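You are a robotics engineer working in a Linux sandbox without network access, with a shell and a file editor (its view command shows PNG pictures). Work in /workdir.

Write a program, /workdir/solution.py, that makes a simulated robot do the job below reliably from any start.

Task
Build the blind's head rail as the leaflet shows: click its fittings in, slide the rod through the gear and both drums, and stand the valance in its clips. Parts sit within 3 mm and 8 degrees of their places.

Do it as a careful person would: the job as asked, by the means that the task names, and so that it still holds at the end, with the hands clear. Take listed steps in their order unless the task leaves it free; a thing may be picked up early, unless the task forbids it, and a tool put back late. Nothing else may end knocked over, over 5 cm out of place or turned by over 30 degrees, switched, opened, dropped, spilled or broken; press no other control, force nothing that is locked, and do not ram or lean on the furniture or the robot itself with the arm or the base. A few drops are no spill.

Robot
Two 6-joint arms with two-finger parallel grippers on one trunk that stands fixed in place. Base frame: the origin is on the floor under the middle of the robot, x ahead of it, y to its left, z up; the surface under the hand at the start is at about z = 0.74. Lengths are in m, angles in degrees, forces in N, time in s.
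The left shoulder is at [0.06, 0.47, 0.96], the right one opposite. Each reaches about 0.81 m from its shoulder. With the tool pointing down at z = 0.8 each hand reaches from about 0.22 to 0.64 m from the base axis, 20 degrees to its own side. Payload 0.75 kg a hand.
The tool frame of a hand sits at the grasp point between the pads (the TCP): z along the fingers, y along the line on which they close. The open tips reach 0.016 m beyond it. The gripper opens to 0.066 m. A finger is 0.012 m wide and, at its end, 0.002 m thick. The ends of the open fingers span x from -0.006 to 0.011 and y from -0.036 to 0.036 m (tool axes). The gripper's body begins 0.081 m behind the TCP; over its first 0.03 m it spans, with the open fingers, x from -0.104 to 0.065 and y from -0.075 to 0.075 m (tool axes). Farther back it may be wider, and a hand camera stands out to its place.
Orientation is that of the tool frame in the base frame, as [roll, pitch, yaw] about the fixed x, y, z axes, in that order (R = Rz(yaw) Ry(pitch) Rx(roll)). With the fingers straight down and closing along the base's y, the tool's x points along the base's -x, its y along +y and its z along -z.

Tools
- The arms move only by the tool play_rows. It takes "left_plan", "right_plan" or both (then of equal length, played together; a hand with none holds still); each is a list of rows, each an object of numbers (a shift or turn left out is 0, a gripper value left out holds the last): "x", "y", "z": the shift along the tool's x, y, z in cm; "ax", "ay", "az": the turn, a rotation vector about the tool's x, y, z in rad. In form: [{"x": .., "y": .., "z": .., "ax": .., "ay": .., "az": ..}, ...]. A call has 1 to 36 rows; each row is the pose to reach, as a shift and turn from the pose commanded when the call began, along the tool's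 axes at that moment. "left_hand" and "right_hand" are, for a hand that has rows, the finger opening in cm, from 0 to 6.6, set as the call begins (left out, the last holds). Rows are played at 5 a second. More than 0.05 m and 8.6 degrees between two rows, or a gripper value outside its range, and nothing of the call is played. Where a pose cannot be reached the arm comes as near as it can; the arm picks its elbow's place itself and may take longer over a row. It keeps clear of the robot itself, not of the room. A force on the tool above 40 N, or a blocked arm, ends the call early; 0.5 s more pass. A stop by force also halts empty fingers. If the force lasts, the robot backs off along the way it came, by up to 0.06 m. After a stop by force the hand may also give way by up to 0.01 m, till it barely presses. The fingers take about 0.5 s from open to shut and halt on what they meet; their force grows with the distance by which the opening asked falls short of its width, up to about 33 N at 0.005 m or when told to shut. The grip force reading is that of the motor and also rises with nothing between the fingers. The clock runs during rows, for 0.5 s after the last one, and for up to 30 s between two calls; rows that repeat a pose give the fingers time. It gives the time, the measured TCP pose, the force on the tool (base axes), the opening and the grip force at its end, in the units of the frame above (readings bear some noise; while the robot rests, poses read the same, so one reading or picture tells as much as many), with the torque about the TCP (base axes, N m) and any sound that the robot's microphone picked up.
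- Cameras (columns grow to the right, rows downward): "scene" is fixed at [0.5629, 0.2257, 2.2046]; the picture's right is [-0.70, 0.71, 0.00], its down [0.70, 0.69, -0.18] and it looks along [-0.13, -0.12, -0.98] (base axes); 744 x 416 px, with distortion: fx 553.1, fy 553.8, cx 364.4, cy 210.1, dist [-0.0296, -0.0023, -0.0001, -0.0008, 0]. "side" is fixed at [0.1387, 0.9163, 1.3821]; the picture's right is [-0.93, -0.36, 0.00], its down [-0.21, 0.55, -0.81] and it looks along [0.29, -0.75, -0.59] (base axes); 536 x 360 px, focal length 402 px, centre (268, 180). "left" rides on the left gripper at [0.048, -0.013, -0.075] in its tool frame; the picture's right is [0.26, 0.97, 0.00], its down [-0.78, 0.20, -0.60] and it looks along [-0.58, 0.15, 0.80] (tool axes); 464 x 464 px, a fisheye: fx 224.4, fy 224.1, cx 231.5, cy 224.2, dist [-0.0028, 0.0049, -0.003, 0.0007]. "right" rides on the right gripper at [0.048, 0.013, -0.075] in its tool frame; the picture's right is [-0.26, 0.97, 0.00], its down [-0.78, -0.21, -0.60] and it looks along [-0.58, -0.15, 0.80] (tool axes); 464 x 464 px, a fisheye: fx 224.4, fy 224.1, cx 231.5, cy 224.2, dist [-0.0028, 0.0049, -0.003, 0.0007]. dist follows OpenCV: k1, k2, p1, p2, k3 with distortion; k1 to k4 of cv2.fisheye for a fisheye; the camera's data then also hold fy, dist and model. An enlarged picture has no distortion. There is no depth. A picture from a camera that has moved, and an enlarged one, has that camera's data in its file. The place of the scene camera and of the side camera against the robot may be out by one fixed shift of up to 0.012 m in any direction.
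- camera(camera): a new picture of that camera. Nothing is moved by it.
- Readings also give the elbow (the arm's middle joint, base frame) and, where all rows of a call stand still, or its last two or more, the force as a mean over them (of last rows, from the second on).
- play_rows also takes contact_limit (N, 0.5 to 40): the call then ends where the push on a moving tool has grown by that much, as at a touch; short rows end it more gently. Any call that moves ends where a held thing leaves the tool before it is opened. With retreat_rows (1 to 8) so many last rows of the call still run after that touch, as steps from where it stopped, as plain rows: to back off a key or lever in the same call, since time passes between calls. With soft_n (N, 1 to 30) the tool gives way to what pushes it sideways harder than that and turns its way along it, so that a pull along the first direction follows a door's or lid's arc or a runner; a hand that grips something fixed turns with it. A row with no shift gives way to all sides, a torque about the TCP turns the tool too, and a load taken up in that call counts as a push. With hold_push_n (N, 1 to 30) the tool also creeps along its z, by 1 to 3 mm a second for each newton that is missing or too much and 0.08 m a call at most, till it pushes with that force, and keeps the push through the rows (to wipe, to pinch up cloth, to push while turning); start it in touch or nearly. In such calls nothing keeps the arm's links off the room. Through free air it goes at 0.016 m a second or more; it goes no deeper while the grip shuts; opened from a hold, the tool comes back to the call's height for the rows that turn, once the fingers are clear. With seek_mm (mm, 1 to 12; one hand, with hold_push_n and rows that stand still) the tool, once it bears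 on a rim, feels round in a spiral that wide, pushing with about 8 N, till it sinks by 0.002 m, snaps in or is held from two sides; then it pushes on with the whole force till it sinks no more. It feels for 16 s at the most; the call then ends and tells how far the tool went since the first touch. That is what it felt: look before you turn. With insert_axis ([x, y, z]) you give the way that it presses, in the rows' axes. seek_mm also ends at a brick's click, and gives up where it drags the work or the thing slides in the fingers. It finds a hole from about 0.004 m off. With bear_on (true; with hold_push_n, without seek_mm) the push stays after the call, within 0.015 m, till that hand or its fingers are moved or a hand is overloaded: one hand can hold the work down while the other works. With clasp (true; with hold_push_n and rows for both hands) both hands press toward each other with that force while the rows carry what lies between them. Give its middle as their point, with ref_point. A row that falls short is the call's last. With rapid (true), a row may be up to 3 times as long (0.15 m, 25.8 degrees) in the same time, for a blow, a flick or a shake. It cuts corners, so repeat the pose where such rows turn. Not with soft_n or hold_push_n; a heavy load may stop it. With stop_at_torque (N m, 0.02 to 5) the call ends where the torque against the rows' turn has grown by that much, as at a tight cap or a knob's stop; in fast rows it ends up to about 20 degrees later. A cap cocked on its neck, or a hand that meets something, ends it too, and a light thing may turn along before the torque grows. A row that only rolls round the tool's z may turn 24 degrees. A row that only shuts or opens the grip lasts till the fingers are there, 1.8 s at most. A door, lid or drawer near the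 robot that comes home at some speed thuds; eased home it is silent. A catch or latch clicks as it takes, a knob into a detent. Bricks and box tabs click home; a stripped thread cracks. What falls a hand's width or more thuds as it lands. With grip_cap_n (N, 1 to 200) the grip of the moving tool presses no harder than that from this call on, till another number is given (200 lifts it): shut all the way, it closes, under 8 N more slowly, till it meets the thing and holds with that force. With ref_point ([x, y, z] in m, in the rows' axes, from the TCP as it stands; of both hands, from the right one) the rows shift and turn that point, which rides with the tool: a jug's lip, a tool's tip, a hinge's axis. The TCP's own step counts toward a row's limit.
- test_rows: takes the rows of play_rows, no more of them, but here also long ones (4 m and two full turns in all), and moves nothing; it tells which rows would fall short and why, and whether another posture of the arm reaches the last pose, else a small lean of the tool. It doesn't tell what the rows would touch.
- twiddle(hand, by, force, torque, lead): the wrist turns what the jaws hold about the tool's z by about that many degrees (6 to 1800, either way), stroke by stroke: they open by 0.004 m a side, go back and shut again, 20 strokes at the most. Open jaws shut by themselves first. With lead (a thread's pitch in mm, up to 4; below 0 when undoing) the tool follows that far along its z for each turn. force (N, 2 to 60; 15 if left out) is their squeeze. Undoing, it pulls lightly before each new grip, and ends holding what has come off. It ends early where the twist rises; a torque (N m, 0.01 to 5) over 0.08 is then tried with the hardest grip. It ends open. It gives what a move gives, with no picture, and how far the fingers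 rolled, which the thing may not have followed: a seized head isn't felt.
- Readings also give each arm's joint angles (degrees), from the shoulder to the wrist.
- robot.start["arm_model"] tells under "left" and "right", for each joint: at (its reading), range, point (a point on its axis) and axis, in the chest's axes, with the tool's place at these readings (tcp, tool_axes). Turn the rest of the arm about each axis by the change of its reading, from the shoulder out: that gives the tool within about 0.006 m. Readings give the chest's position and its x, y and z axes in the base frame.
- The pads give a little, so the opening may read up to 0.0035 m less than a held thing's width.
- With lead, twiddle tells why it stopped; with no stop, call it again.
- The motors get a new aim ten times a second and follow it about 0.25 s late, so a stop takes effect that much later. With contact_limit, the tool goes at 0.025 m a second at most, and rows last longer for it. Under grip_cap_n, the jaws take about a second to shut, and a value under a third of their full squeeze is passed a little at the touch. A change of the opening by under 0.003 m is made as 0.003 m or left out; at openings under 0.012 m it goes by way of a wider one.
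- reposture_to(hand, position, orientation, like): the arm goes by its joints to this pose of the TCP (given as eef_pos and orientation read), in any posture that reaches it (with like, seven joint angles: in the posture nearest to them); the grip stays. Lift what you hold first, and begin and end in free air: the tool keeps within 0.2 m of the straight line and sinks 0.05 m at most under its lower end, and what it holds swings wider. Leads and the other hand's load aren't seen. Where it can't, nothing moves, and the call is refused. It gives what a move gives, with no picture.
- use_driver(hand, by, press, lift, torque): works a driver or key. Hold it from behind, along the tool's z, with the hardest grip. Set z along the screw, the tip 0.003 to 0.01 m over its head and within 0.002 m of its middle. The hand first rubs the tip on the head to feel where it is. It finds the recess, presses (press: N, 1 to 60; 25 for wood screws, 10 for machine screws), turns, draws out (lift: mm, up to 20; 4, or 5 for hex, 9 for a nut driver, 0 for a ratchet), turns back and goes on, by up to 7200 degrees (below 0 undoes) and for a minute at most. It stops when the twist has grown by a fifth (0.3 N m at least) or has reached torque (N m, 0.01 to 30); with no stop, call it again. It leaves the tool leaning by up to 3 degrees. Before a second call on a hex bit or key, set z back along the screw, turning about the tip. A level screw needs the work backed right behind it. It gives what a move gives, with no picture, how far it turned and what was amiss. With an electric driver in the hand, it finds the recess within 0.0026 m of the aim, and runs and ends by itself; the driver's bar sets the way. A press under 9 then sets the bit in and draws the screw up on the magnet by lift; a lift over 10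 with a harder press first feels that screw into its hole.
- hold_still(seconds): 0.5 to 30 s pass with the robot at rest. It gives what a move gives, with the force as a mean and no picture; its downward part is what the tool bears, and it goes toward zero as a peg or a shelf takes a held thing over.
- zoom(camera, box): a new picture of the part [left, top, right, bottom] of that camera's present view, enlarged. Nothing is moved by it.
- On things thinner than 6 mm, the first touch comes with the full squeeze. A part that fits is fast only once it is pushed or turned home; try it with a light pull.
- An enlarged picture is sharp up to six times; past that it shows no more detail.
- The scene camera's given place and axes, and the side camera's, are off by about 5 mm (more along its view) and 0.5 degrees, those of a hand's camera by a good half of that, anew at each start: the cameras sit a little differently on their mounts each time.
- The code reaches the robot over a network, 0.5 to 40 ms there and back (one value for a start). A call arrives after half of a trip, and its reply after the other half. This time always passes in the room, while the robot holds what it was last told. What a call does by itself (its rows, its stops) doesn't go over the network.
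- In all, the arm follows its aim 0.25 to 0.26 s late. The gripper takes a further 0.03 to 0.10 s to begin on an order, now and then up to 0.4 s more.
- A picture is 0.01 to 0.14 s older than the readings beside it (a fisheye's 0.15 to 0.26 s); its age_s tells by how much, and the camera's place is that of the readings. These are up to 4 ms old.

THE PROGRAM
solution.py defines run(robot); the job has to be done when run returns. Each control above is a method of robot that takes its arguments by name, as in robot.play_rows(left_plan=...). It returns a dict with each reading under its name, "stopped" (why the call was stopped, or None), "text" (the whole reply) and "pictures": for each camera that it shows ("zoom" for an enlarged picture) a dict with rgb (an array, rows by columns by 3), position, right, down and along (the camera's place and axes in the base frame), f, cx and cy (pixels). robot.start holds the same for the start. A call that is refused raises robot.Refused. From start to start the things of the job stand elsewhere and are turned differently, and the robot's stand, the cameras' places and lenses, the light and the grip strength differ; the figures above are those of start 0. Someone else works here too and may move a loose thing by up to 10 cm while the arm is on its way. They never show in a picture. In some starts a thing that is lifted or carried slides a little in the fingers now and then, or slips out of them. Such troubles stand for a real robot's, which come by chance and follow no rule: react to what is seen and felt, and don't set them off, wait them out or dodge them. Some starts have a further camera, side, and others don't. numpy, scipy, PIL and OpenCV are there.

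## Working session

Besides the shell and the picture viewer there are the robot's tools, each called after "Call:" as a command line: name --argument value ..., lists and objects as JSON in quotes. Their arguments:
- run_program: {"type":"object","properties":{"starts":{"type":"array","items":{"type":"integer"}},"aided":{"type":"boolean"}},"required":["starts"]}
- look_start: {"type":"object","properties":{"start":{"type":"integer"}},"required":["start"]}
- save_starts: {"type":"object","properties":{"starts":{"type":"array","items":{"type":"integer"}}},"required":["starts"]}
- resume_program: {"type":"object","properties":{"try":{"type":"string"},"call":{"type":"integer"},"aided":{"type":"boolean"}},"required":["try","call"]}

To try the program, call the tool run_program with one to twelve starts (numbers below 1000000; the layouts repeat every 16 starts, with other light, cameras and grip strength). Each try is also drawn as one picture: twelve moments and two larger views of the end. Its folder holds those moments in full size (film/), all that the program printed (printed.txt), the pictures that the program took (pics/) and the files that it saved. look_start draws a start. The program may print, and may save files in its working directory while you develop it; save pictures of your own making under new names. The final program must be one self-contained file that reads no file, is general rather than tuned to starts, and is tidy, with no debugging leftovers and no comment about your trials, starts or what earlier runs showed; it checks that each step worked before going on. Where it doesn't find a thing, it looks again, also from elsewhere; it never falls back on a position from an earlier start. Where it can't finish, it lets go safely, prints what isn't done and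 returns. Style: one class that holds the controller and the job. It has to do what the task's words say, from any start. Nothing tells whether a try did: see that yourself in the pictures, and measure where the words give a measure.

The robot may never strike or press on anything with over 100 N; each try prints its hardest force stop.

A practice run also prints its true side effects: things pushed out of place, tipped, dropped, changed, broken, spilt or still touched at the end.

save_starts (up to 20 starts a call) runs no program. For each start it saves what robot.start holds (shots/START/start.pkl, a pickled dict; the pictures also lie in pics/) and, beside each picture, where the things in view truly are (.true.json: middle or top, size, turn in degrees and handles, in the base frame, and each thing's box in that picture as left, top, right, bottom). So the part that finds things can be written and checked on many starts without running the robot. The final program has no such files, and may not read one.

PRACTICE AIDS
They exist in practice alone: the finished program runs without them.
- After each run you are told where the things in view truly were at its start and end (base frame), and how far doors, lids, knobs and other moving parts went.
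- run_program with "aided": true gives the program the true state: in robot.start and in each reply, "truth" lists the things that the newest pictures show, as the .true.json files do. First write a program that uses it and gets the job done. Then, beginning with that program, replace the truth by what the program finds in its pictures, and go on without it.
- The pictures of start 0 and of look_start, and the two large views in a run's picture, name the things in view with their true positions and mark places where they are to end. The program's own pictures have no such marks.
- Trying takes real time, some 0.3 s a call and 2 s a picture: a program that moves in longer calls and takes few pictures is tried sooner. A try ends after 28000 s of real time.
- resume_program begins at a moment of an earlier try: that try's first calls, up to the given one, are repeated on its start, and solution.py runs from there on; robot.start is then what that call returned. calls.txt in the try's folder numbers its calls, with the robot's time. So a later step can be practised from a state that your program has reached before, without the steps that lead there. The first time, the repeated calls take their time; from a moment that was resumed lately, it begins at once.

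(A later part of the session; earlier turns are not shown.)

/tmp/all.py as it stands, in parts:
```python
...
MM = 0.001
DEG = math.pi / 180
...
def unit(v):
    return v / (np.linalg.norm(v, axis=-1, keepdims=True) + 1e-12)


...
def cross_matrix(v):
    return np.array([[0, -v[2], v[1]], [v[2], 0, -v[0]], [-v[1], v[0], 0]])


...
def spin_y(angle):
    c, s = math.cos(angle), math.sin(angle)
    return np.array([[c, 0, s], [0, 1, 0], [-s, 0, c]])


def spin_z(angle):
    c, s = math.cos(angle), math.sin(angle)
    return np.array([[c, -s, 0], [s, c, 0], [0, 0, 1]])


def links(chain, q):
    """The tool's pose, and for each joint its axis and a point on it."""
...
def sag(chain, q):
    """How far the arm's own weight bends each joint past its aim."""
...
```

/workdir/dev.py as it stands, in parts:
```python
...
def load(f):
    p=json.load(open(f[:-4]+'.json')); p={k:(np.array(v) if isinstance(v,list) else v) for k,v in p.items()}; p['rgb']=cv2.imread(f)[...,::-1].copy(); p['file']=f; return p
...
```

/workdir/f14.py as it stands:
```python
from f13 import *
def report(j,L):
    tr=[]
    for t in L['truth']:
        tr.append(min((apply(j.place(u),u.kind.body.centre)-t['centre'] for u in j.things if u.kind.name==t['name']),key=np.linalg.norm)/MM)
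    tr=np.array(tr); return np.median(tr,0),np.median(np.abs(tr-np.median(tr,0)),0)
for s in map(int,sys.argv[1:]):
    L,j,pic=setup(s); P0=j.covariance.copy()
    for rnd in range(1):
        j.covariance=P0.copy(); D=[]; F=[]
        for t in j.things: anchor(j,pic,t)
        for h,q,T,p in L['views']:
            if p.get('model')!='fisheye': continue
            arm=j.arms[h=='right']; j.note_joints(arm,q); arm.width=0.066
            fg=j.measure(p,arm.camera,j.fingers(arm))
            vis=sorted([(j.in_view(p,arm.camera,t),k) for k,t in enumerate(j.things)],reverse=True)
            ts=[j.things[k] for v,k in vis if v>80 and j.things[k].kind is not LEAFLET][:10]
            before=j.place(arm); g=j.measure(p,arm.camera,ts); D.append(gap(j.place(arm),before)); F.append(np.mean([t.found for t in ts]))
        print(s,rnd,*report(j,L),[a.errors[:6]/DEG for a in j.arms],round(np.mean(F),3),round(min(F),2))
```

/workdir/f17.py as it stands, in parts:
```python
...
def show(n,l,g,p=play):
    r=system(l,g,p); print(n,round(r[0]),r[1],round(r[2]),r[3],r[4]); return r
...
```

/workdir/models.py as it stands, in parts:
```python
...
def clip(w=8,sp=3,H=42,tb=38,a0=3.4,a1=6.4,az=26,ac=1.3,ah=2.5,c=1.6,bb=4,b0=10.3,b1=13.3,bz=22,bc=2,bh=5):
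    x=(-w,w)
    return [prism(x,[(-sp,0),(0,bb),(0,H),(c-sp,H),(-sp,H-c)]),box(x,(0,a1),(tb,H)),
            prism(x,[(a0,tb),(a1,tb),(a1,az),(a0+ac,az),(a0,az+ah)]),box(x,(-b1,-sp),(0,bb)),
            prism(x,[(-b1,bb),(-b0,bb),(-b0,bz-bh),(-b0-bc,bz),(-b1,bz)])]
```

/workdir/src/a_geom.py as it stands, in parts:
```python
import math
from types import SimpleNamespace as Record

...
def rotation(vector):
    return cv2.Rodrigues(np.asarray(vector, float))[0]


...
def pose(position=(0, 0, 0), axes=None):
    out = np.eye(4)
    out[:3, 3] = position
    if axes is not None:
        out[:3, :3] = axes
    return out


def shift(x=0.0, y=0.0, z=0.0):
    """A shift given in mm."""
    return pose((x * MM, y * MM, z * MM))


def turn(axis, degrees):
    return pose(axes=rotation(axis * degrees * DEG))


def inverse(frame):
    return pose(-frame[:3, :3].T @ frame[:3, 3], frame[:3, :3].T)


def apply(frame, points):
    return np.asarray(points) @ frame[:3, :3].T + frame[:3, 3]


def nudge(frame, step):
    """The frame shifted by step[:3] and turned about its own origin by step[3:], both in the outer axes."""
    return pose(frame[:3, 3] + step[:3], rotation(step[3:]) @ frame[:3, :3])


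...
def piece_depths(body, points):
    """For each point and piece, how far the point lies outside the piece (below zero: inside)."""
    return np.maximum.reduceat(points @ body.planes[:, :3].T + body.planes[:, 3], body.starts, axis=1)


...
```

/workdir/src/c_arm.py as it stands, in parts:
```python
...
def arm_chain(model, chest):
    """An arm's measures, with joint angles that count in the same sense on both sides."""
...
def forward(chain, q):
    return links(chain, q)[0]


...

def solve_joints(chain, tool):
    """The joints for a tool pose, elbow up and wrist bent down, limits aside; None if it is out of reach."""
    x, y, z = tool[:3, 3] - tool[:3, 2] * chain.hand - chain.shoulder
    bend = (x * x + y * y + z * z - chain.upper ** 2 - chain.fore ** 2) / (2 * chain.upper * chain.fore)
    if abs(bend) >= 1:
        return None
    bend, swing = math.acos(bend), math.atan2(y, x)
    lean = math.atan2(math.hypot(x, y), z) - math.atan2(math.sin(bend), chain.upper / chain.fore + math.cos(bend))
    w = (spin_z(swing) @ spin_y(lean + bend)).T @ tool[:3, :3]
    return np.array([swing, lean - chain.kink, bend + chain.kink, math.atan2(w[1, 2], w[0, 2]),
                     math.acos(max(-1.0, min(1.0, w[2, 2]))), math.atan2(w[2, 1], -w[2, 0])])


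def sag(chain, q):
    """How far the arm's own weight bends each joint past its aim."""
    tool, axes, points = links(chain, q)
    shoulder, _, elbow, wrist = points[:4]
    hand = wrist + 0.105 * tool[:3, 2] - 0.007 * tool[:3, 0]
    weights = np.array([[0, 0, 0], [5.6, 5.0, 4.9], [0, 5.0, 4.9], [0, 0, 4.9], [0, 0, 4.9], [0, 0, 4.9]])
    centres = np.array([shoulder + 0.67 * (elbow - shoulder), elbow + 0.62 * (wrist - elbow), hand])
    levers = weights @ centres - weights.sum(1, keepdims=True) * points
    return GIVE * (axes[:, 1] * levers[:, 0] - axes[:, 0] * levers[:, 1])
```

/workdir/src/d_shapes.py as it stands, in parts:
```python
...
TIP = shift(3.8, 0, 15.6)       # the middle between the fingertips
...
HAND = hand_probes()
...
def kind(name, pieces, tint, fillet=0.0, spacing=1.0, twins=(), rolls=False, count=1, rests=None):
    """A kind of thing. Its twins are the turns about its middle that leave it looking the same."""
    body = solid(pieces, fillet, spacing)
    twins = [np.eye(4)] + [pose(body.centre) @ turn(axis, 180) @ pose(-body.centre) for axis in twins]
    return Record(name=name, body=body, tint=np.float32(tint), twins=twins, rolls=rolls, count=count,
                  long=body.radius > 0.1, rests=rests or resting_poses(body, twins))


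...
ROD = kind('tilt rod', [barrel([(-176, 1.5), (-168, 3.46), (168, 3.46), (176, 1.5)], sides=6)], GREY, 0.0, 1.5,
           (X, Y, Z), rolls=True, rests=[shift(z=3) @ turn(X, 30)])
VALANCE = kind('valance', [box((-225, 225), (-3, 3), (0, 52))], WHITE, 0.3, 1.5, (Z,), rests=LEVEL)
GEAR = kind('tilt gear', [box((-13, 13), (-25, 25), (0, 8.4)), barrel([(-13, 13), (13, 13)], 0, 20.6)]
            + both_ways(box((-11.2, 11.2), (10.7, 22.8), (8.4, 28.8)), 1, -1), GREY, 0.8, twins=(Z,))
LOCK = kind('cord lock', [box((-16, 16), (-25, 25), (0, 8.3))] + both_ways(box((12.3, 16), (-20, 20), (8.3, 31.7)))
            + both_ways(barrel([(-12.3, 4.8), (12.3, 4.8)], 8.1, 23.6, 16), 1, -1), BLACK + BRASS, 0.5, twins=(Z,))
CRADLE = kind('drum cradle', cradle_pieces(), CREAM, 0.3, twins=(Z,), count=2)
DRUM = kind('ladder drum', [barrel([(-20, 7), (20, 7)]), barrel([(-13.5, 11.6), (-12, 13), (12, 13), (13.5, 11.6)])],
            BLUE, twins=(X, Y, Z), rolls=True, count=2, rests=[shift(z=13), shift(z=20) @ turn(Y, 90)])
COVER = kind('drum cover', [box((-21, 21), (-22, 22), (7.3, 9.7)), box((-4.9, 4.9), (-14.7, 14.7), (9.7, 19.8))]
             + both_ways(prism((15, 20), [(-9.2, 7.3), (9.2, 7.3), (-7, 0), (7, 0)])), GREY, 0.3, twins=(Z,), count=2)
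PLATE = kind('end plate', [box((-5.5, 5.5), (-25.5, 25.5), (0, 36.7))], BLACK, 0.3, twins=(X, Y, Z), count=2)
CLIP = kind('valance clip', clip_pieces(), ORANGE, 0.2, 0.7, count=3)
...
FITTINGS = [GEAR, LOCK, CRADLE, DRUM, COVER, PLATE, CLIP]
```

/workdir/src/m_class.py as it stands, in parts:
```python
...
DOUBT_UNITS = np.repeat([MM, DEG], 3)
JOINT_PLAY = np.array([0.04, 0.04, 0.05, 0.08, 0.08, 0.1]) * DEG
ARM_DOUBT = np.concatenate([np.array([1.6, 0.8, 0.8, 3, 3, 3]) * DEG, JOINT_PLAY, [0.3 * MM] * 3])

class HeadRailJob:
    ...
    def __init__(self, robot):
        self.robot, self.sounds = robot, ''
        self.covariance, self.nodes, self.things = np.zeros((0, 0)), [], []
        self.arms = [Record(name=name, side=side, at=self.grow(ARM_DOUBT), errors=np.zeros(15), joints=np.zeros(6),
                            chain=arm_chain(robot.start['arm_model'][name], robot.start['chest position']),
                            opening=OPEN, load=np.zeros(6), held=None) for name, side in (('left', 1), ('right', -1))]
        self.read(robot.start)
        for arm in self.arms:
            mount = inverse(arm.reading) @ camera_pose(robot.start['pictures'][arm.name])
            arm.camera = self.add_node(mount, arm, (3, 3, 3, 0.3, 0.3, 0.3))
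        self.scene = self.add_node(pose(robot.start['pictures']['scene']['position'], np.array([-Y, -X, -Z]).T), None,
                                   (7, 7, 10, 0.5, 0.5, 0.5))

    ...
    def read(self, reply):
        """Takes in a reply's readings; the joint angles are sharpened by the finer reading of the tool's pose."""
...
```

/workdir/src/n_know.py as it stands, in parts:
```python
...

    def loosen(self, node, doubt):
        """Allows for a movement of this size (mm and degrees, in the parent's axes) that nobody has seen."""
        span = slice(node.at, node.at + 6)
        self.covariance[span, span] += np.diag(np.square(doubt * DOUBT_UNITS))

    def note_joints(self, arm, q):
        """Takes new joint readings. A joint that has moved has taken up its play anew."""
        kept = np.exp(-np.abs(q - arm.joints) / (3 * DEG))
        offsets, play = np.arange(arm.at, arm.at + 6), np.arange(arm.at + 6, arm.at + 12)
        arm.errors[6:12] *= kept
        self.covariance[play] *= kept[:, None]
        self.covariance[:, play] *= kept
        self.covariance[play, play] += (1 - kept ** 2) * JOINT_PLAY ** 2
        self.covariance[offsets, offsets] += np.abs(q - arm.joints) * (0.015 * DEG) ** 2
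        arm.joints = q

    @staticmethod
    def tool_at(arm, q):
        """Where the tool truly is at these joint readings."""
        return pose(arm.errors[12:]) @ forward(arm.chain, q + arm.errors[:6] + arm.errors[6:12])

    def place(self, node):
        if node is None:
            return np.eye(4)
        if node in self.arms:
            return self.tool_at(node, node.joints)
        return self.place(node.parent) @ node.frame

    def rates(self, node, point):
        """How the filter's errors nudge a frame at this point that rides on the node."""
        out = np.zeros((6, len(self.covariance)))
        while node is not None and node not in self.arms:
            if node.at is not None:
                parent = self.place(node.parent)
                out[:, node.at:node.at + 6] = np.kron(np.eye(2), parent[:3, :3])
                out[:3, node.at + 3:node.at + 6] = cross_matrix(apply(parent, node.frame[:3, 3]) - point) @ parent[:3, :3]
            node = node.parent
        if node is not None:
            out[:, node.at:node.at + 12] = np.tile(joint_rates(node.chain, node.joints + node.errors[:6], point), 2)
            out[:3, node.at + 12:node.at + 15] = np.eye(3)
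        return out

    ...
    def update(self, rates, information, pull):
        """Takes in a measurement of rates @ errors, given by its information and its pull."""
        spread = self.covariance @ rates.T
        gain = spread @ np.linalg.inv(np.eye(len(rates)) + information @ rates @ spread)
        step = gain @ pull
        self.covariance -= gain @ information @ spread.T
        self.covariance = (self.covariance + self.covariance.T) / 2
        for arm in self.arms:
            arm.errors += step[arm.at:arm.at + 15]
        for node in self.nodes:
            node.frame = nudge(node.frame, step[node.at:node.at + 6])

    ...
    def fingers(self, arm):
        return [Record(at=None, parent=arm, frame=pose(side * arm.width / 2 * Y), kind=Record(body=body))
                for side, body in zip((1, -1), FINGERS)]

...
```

```bash
cd /workdir && cat > f18.py <<'E'
from f17 import *
for sz in (1,2,3,5): r=show(f'base{sz}',lambda ch,q,aim,Jq,Rc,Cp:Rc[:,:3]*sz*MM,none)
print((r[5][:,12:15]*5).reshape(-1,6))
B=lambda Rc:Rc[:,:3]*3*MM
base=lambda ch,q,aim,Jq,Rc,Cp:B(Rc)
rot=lambda ch,q,aim,Jq,Rc,Cp:Rc@np.vstack([-cross_matrix(Cp[:3,3]-ch.shoulder),np.eye(3)])
for a in (0.1,0.2,0.4): show(f'+rot{a}',lambda *x:np.hstack([base(*x),rot(*x)*a*DEG]),none)
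show('sag',base,lambda ch,q,aim,Jq,Rc,Cp:Jq*sag(ch,q))
show('lag',base,lambda ch,q,aim,Jq,Rc,Cp:Jq*np.sign(aim+sag(ch,q)-q)*DEG)
show('scale',base,lambda ch,q,aim,Jq,Rc,Cp:Jq*q*0.01)
show('lscale',lambda ch,q,aim,Jq,Rc,Cp:np.hstack([B(Rc),Jq*q*0.002]),none)
show('lsin',lambda ch,q,aim,Jq,Rc,Cp:np.hstack([B(Rc),Jq*np.sin(q)*0.1*DEG,Jq*np.cos(q)*0.1*DEG]),none)
def lens(ch,q,aim,Jq,Rc,Cp):
    T,ax,pt=links(ch,q); return Rc[:,:3]@np.array([unit(pt[2]-pt[1]),unit(pt[3]-pt[2])]).T*MM
show('len',base,lens); show('llen',lambda *x:np.hstack([base(*x),lens(*x)]),none)
show('gcam',base,lambda ch,q,aim,Jq,Rc,Cp:np.eye(6)[:,2:3]*(Cp[2,3]-0.74)*0.01)
r=show('b',base,none); print(r[5].mean(0)[:12]/np.repeat([DEG,DEG,MM,DEG],3),r[5].std(0)[:12]/np.repeat([DEG,DEG,MM,DEG],3))
E
python3 f18.py
```

```text
base1 1828 1008 4169 [] []
base2 1468 1008 3900 [] []
base3 1350 1008 3848 [] []
base5 1276 1008 3866 [] []
[[  2.4    2.39   0.47  11.34  -0.69   2.62]
 [ -3.79   1.12   1.94  -0.45  -2.59   3.16]
 [  2.92  -1.89  -1.71   2.5   -0.6    5.84]
 [  1.    -0.96   0.57  -4.79   4.38  -4.49]
 [  3.65  -0.73   0.24   1.86   1.24   2.39]
 [ -1.06   2.9   -0.96   6.71  -2.09   4.53]
 [  1.23  -0.25   2.14  -3.56  -2.06   4.77]
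 [  1.62   2.05   0.17   2.3   -2.01   0.42]
 [ -2.88  -1.7   -0.87   3.48   0.57   4.49]
 [  1.73   0.04   3.47  10.97  -4.46   2.05]
 [ -3.32   0.65   0.39   1.34  -1.57   6.42]
 [ -0.68   2.59   2.62   8.21   0.     1.26]
 [  1.54  -0.53  -0.53  -1.38  -0.11   2.06]
 [  4.34   5.88  -0.66  -0.63   2.46   2.19]
 [  4.72   3.71  -3.26   0.03 -10.59   2.91]
 [ -1.68  -0.63   5.31  -0.27  -2.18   5.74]]
+rot0.1 1294 1008 3810 [] []
+rot0.2 1230 1008 3777 [] []
+rot0.4 1155 1008 3756 [] []
sag 1318 1008 3816 [ 0.   -0.02 -0.25  0.4   0.82 -0.23] [31622.78     0.03     0.21     0.09     0.39     0.44]
lag 1312 1008 3810 [-0.03 -0.01 -0.02 -0.04  0.   -0.02] [0.01 0.01 0.01 0.01 0.01 0.01]
scale 1234 1008 3732 [-0.34 -0.32 -0.35 -0.17 -0.6  -0.01] [0.08 0.06 0.06 0.04 0.09 0.01]
lscale 1241 1008 3888 [] []
lsin 1250 1008 3853 [] []
len 1312 1008 3810 [-0.41 -1.33] [0.17 0.22]
llen 1271 1008 3809 [] []
gcam 1349 1008 3847 [0.1] [0.09]
b 1350 1008 3848 [] []
[ 0.13  0.41 -0.36 -0.42  0.54 -0.4   0.65  0.4  -1.31  0.04  0.05 -0.01] [0.71 0.31 0.37 2.29 1.36 2.35 2.48 2.11 2.58 0.18 0.2  0.05]
```

```bash
cd /workdir && cat > f18.py <<'E'
from f17 import *
base=lambda ch,q,aim,Jq,Rc,Cp:Rc[:,:3]*3*MM
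def rotat(P,Rc,Cp): return Rc@np.vstack([-cross_matrix(Cp[:3,3]-P),np.eye(3)])
foc=lambda ch,q,aim,Jq,Rc,Cp:np.eye(6)[:,2:3]*(Cp[2,3]-0.74)/max(-Cp[2,2],0.6)*0.01
def fr(ch,q):
    b=spin_z(q[0]); u=b@spin_y(q[1]); f=b@spin_y(q[1]+q[2]); r=f@spin_z(q[3]); return [np.eye(3),b,u,f,r,r@spin_y(q[4])]
def tw(k,a): return lambda ch,q,aim,Jq,Rc,Cp:rotat(links(ch,q)[2][k],Rc,Cp)@fr(ch,q)[k]*a*DEG
def sh(k,a): return lambda ch,q,aim,Jq,Rc,Cp:Rc[:,:3]@fr(ch,q)[k]*a*MM
cat=lambda *fs:(lambda *x:np.hstack([f(*x) for f in fs]))
show('foc',foc,none); show('foc+b',cat(foc,base),none)
for k in range(6):
    show(f'tw{k}',tw(k,0.5),none); show(f'sh{k}',sh(k,2),none); show(f'  b+tw{k}',cat(base,tw(k,0.4)),none); show(f'  b+sh{k}',cat(base,sh(k,1)),none)
show('alltw',cat(*[tw(k,0.3) for k in range(6)]),none)
show('allsh',cat(*[sh(k,1) for k in range(6)]),none)
for a,b in ((0.15,0.5),(0.2,1),(0.3,0.5),(0.3,1),(0.3,1.5)): show(f'all{a},{b}',cat(*[tw(k,a) for k in range(6)],*[sh(k,b) for k in range(6)]),none)
for k in range(6): show(f'gtw{k}',base,tw(k,1)); show(f'gsh{k}',base,sh(k,1))
E
python3 f18.py 2>&1 | sed 's/\[\] \[\]//'
```

```text
foc 2521 1008 4848 
foc+b 1322 1008 3877 
tw0 2024 1008 4431 
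sh0 1468 1008 3900 
  b+tw0 1155 1008 3756 
  b+sh0 1339 1008 3847 
tw1 2314 1008 4679 
sh1 1715 1008 4140 
  b+tw1 1268 1008 3843 
  b+sh1 1301 1008 3823 
tw2 2458 1008 4890 
sh2 2044 1008 4443 
  b+tw2 1262 1008 3898 
  b+sh2 1279 1008 3815 
tw3 2158 1008 4606 
sh3 1734 1008 4190 
  b+tw3 1214 1008 3840 
  b+sh3 1249 1008 3791 
tw4 2515 1008 4855 
sh4 2056 1008 4529 
  b+tw4 1301 1008 3861 
  b+sh4 1213 1008 3791 
tw5 2565 1008 4911 
sh5 2294 1008 4693 
  b+tw5 1321 1008 3886 
  b+sh5 1291 1008 3846 
alltw 1710 1008 4359 
allsh 1347 1008 3919 
all0.15,0.5 1494 1008 4045 
all0.2,1 1114 1008 3872 
all0.3,0.5 1296 1008 4033 
all0.3,1 1027 1008 3895 
all0.3,1.5 890 1008 3878 
gtw0 1285 1008 3784 [-0.02  0.26  0.12] [0.03 0.03 0.35]
gsh0 1332 1008 3831 [ 1.57 -0.16  1.75] [0.55 0.56 0.57]
gtw1 1344 1008 3842 [0.01 0.43 0.12] [0.02 0.18 0.35]
gsh1 1335 1008 3834 [-0.68  0.33  1.65] [0.36 0.25 0.57]
gtw2 1339 1008 3838 [ 0.   -0.4   0.09] [0.02 0.18 0.05]
gsh2 1335 1008 3834 [ 2.3   0.24 -0.71] [0.68 0.26 0.23]
gtw3 1346 1008 3845 [ 0.03  0.02 -0.62] [0.02 0.04 0.52]
gsh3 1305 1008 3804 [-0.87 -0.19 -1.52] [0.26 0.29 0.23]
gtw4 1337 1008 3835 [ 0.09  0.78 -0.59] [0.03 0.37 0.52]
gsh4 1298 1008 3796 [-0.77 -0.1  -1.68] [0.17 0.11 0.24]
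gtw5 1346 1008 3845 [-0.    0.63  0.34] [0.03 0.37 0.44]
gsh5 1345 1008 3844 [-0.43  0.12 -0.45] [0.23 0.12 0.72]
```

```bash
cd /workdir && python3 - <<'E'
import re
# ---- batched poses and inverse kinematics
s=open('src/c_arm.py').read()
old=s[s.index("def solve_joints"):s.index("def sag(")]
new='''def solve_joints(chain, tools):
    """The joints for tool poses, elbow up and wrist bent down, limits aside. Out of reach, the arm is stretched."""
    x, y, z = np.moveaxis(tools[..., :3, 3] - tools[..., :3, 2] * chain.hand - chain.shoulder, -1, 0)
    bend = np.arccos(np.clip((x * x + y * y + z * z - chain.upper ** 2 - chain.fore ** 2) / (2 * chain.upper * chain.fore), -1, 1))
    swing = np.arctan2(y, x)
    lean = np.arctan2(np.hypot(x, y), z) - np.arctan2(np.sin(bend), chain.upper / chain.fore + np.cos(bend))
    (c0, c1), (s0, s1) = np.cos([swing, lean + bend])[..., None], np.sin([swing, lean + bend])[..., None]
    out, up = c0 * tools[..., 0, :3] + s0 * tools[..., 1, :3], tools[..., 2, :3]
    u, v, w = c1 * out - s1 * up, c0 * tools[..., 1, :3] - s0 * tools[..., 0, :3], s1 * out + c1 * up
    return np.stack([swing, lean - chain.kink, bend + chain.kink, np.arctan2(v[..., 2], u[..., 2]),
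                     np.arccos(np.clip(w[..., 2], -1, 1)), np.arctan2(w[..., 1], -w[..., 0])], -1)


def strain(chain, q):
    """How awkward these postures are; infinite for those that leave no room to correct."""
    low, high = chain.low + 8 * DEG, chain.high - 8 * DEG
    low[[2, 4]], low[0], high[0] = (16 * DEG + chain.kink, 14 * DEG), -100 * DEG, 100 * DEG
    spare = np.minimum(q - low, high - q).min(-1)
    return np.where(spare > 0, np.maximum(1 - spare / (22 * DEG), 0) ** 2, np.inf)


'''
open('src/c_arm.py','w').write(s.replace(old,new))

s=open('src/m_class.py').read()
s=s.replace("JOINT_PLAY, [0.3 * MM] * 3])","JOINT_PLAY, (3, 3, 3, 0.3, 0.3, 0) * DOUBT_UNITS])").replace("errors=np.zeros(15)","errors=np.zeros(18)")
open('src/m_class.py','w').write(s)

s=open('src/n_know.py').read()
old=s[s.index("    def loosen("):s.index("    def note_joints")]
new='''    def loosen(self, node, doubt, pivot=None):
        """Allows for an unseen movement of this size: mm and degrees, in the parent's axes, about the pivot."""
        span, spread = slice(node.at, node.at + 6), np.diag(doubt * DOUBT_UNITS)
        if pivot is not None:
            spread[:3] += cross_matrix(pivot - node.frame[:3, 3]) @ spread[3:]
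        self.covariance[span, span] += spread @ spread.T

'''
s=s.replace(old,new)
s=s.replace('''        self.covariance[offsets, offsets] += np.abs(q - arm.joints) * (0.015 * DEG) ** 2
''','''        self.covariance[offsets, offsets] += np.abs(q - arm.joints) * (0.03 * DEG) ** 2
        self.covariance[foot, foot] += np.abs(q - arm.joints)[:5].sum() * (0.2 * MM) ** 2
''').replace("offsets, play = np.arange(arm.at, arm.at + 6), np.arange(arm.at + 6, arm.at + 12)","offsets, play, foot = np.split(arm.at + np.arange(15), [6, 12])")
old=s[s.index("    @staticmethod\n    def tool_at"):s.index("    def place(")]
new='''    @staticmethod
    def footing(arm):
        """How the whole arm stands apart from where it is said to."""
        return nudge(pose(arm.chain.shoulder), arm.errors[12:]) @ pose(-arm.chain.shoulder)

    def tool_at(self, arm, q):
        """Where the tool truly is at these joint readings."""
        return self.footing(arm) @ forward(arm.chain, q + arm.errors[:6] + arm.errors[6:12])

    def joints_for(self, arm, tools):
        """The joint readings at which the tool truly has these poses."""
        return solve_joints(arm.chain, inverse(self.footing(arm)) @ tools) - arm.errors[:6] - arm.errors[6:12]

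'''
s=s.replace(old,new)
s=s.replace("            out[:3, node.at + 12:node.at + 15] = np.eye(3)\n","            out[:, node.at + 12:node.at + 18] = np.eye(6)\n            out[:3, node.at + 15:node.at + 18] = cross_matrix(node.chain.shoulder - point)\n")
s=s.replace("step[arm.at:arm.at + 15]","step[arm.at:arm.at + 18]")
s=s.replace("Record(at=None, parent=arm,","Record(side=side, at=None, parent=arm,")
open('src/n_know.py','w').write(s)

s=open('src/d_shapes.py').read()
s+='''

# ---------------------------------------------------------------- how the parts can be held, and where they go

def grips(kind, pinches):
    """All ways to hold a thing, from pinches given as (middle, closing axis, width, cost).

    Each way has the tool's pose in the thing's frame, with the fingertips a little past the pinch's middle.
    """
    found = {}
    for middle, axis, width, cost in pinches:
        for twin, side, angle in itertools.product(kind.twins, (1, -1), np.arange(0, 360, 7.5)):
            closing = side * twin[:3, :3] @ axis
            forth = rotation(closing * angle * DEG) @ np.roll(axis, 1)
            tool = pose(apply(twin, np.array(middle) * MM) + 3 * MM * forth,
                        np.array([np.cross(closing, forth), closing, forth]).T) @ inverse(TIP)
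            if piece_depths(kind.body, apply(tool, HAND.points + HAND.spread * width * MM)).min() > -0.5 * MM:
                found[tuple(np.round(tool, 4).flat)] = tool, width * MM, cost
    tools, widths, costs = map(np.array, zip(*found.values()))
    return Record(tools=tools, widths=widths, costs=costs)


GEAR.grips = grips(GEAR, [((0, 0, 14), X, 26, 0), ((0, 0, 27), X, 26, 0.6), ((0, 0, 19), Y, 45.6, 0)])
LOCK.grips = grips(LOCK, [((0, 0, 18), X, 32, 0), ((0, 0, 26), X, 32, 0.4), ((0, 0, 4.2), Y, 50, 1)])
CRADLE.grips = grips(CRADLE, [((0, 0, 11), X, 40, 0), ((0, 13, 20), X, 40, 0.7), ((0, 14.5, 28), X, 40, 1.2),
                              ((17.5, 0, 18), Y, 40.2, 2)])
DRUM.grips = grips(DRUM, [((0, 0, 0), Y, 26, 0), ((0, 0, 0), X, 40, 2)])
COVER.grips = grips(COVER, [((0, 0, 16), X, 9.8, 0), ((0, 0, 16), Y, 29.4, 0.3), ((0, 0, 8.5), Y, 44, 2), ((0, 0, 6), X, 42, 2)])
PLATE.grips = grips(PLATE, [((0, 0, 22), X, 11, 0), ((0, 0, 30), X, 11, 0.4), ((0, 0, 18.35), Y, 51, 0.3),
                            ((1.5, 0, 22), Y, 51, 0), ((0, 0, 18.35), Z, 36.7, 0.5)])
CLIP.grips = grips(CLIP, [((0, 1.7, 34), Y, 9.4, 0), ((2, 1.7, 36), Y, 9.4, 0.3), ((-2, 1.7, 36), Y, 9.4, 0.3),
                          ((0, -6.55, 11), Y, 13.1, 1), ((0, -1, 21), Z, 42, 2)])

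# The leaflet's steps before and after the rod: a kind, its place on the rail, and the heights above that place
# at which it enters a narrow gap on its way down.
BEFORE_ROD = ([(GEAR, shift(-172.2, 0, 1.9), (38, 6)), (LOCK, shift(168.2, 0, 1.9), (38, 6))]
              + [(kind, shift(x, 0, z), gates) for kind, z, gates in ((CRADLE, 1.9, (38, 6)), (DRUM, 22.4, (22,)), (COVER, 29.2, (8,)))
                 for x in (-99.8, 99.8)])
AFTER_ROD = ([(PLATE, shift(x, 0, 1.9), (38, 6)) for x in (-213, 213)]
             + [(CLIP, shift(x, -28.5, 1.6), (13,)) for x in (-139, 0, 139)])
ROD_PLACE, VALANCE_PLACE = shift(-24, 0, 22.5), shift(0, -35, 5.7)
ON_REST = [(ROD, shift(0, 0, 19) @ turn(X, 30)), (VALANCE, shift(0, 43.3, 6))]
'''
open('src/d_shapes.py','w').write(s)
s=open('src/a_geom.py').read()
s=s.replace("import math\n","import itertools\nimport math\n",1)
open('src/a_geom.py','w').write(s)
E
cat > /tmp/t.py <<'E'
import time; t0=time.time()
from dev import *
print(time.time()-t0)
for k in FITTINGS:
    print(k.name,len(k.grips.tools),[ (np.round(r[2,:3],2).tolist()) for r in k.rests])
st=pickle.load(open('shots/0/start.pkl','rb')); ch=arm_chain(st['arm_model']['left'],st['chest position']); print(ch.kink/DEG)
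q=np.array([[10,20,80,30,60,-100],[-40,50,40,-100,100,20.]])*DEG; print(solve_joints(ch,np.array([forward(ch,a) for a in q]))/DEG,solve_joints(ch,forward(ch,q[0]))/DEG,strain(ch,q))
E
PYTHONPATH=. python3 /tmp/t.py; (python3 f14.py 16 17 18 19 20 > /tmp/a.txt & python3 f14.py 24 25 26 27 28  > /tmp/b.txt; wait; sed 's/array//g' /tmp/a.txt /tmp/b.txt)
```

```text
16 0 [-8.43 -4.22 -0.01] [1.73 0.87 0.09] [([ 0.4 ,  0.12, -0.2 , -2.8 ,  1.29, -0.51]), ([ 0.47,  0.3 , -0.46, -2.78,  4.47,  2.18])] 0.505 0.44
17 0 [ 2.64 -2.   -0.  ] [1.14 0.41 0.1 ] [([-0.51,  0.23, -0.53,  0.39, -1.35,  0.24]), ([ 1.13,  0.05, -0.22, -2.97, -0.78,  1.7 ])] 0.484 0.35
18 0 [-3.72  2.13 -0.  ] [0.85 0.74 0.1 ] [([-0.64, -0.06,  0.03,  2.45,  0.84, -1.68]), ([-0.1 , -0.11,  0.48, -0.06,  0.73,  4.54])] 0.508 0.42
19 0 [ 2.04 -0.79 -0.02] [1.09 0.69 0.11] [([-0.57,  0.32, -0.38,  2.39,  0.29,  1.79]), ([ 1.98,  0.26, -0.24, -5.86, -1.18, -0.95])] 0.513 0.46
20 0 [-3.47  0.26 -0.01] [0.64 0.33 0.13] [([-0.  , -0.04, -0.24,  0.59,  1.55, -2.33]), ([ 1.06,  0.1 , -0.6 , -3.41,  1.33, -4.89])] 0.535 0.48
24 0 [-1.35  0.72 -0.01] [0.85 0.4  0.09] [([-0.96,  0.02, -0.09,  2.17, -0.92,  1.89]), ([-0.12,  0.23,  0.31,  0.05,  0.18, -3.93])] 0.557 0.51
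25 0 [-4.79 -0.22 -0.01] [1.43 0.64 0.08] [([-0.96,  0.24, -0.32,  1.95,  0.55, -0.04]), ([-0.77, -0.25, -0.62,  2.18,  3.67, -2.16])] 0.565 0.49
26 0 [ 0.96 -1.02 -0.  ] [0.65 0.4  0.1 ] [([ 0.13, -0.12, -0.03, -0.89, -0.97, -1.68]), ([ 0.05,  0.03,  0.01, -0.77,  0.33,  2.22])] 0.529 0.46
27 0 [-5.26 -3.7  -0.02] [1.26 0.71 0.08] [([ 0.22, -0.03,  0.16, -2.55, -0.4 ,  2.62]), ([-0.07,  0.05,  0.33, -1.11,  2.48,  0.04])] 0.517 0.44
28 0 [-0.26  0.37 -0.01] [1.   0.32 0.12] [([-0.62,  0.06, -0.19,  1.95,  0.58,  3.06]), ([ 0.24,  0.18, -0.41, -0.75, -0.14, -1.53])] 0.515 0.44Traceback (most recent call last):
  File "/tmp/t.py", line 2, in <module>
    from dev import *
  File "/workdir/dev.py", line 6, in <module>
    exec(compile(mk.source(),'/tmp/all.py','exec'))
    ~~~~^^^^^^^^^^^^^^^^^^^^^^^^^^^^^^^^^^^^^^^^^^^
  File "/tmp/all.py", line 5, in <module>
    import cv2
ModuleNotFoundError: No module named 'cv2'
```

```bash
cd /workdir && cp /tmp/t.py t.py && python3 t.py
```

```text
1.0928072929382324
tilt gear 244 [[-1.0, -0.0, -0.0], [0.0, 0.0, 1.0], [0.0, -0.99, -0.11], [-0.0, -0.22, -0.98]]
cord lock 288 [[0.0, 0.0, 1.0], [-0.0, -0.0, -1.0], [-1.0, 0.0, 0.0], [0.0, -0.98, -0.21]]
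drum cradle 604 [[0.0, 0.0, 1.0], [0.0, 0.0, -1.0], [-1.0, -0.0, -0.0], [0.0, -0.99, -0.15]]
ladder drum 192 [[0.0, 0.0, 1.0], [-1.0, 0.0, 0.0]]
drum cover 272 [[0.0, 0.0, 1.0], [-0.0, -0.0, -1.0], [0.53, 0.0, -0.85]]
end plate 974 [[-1.0, 0.0, 0.0], [0.0, 0.0, 1.0], [-0.0, 1.0, -0.0]]
valance clip 390 [[-1.0, -0.0, -0.0], [1.0, -0.0, -0.0], [0.0, -0.96, 0.28], [0.0, 0.89, -0.47], [0.0, 1.0, -0.0]]
11.224048839257502
[[  10.   20.   80.   30.   60. -100.]
 [ -40.   50.   40. -100.  100.   20.]] [  10.   20.   80.   30.   60. -100.] [0.   0.21]
```

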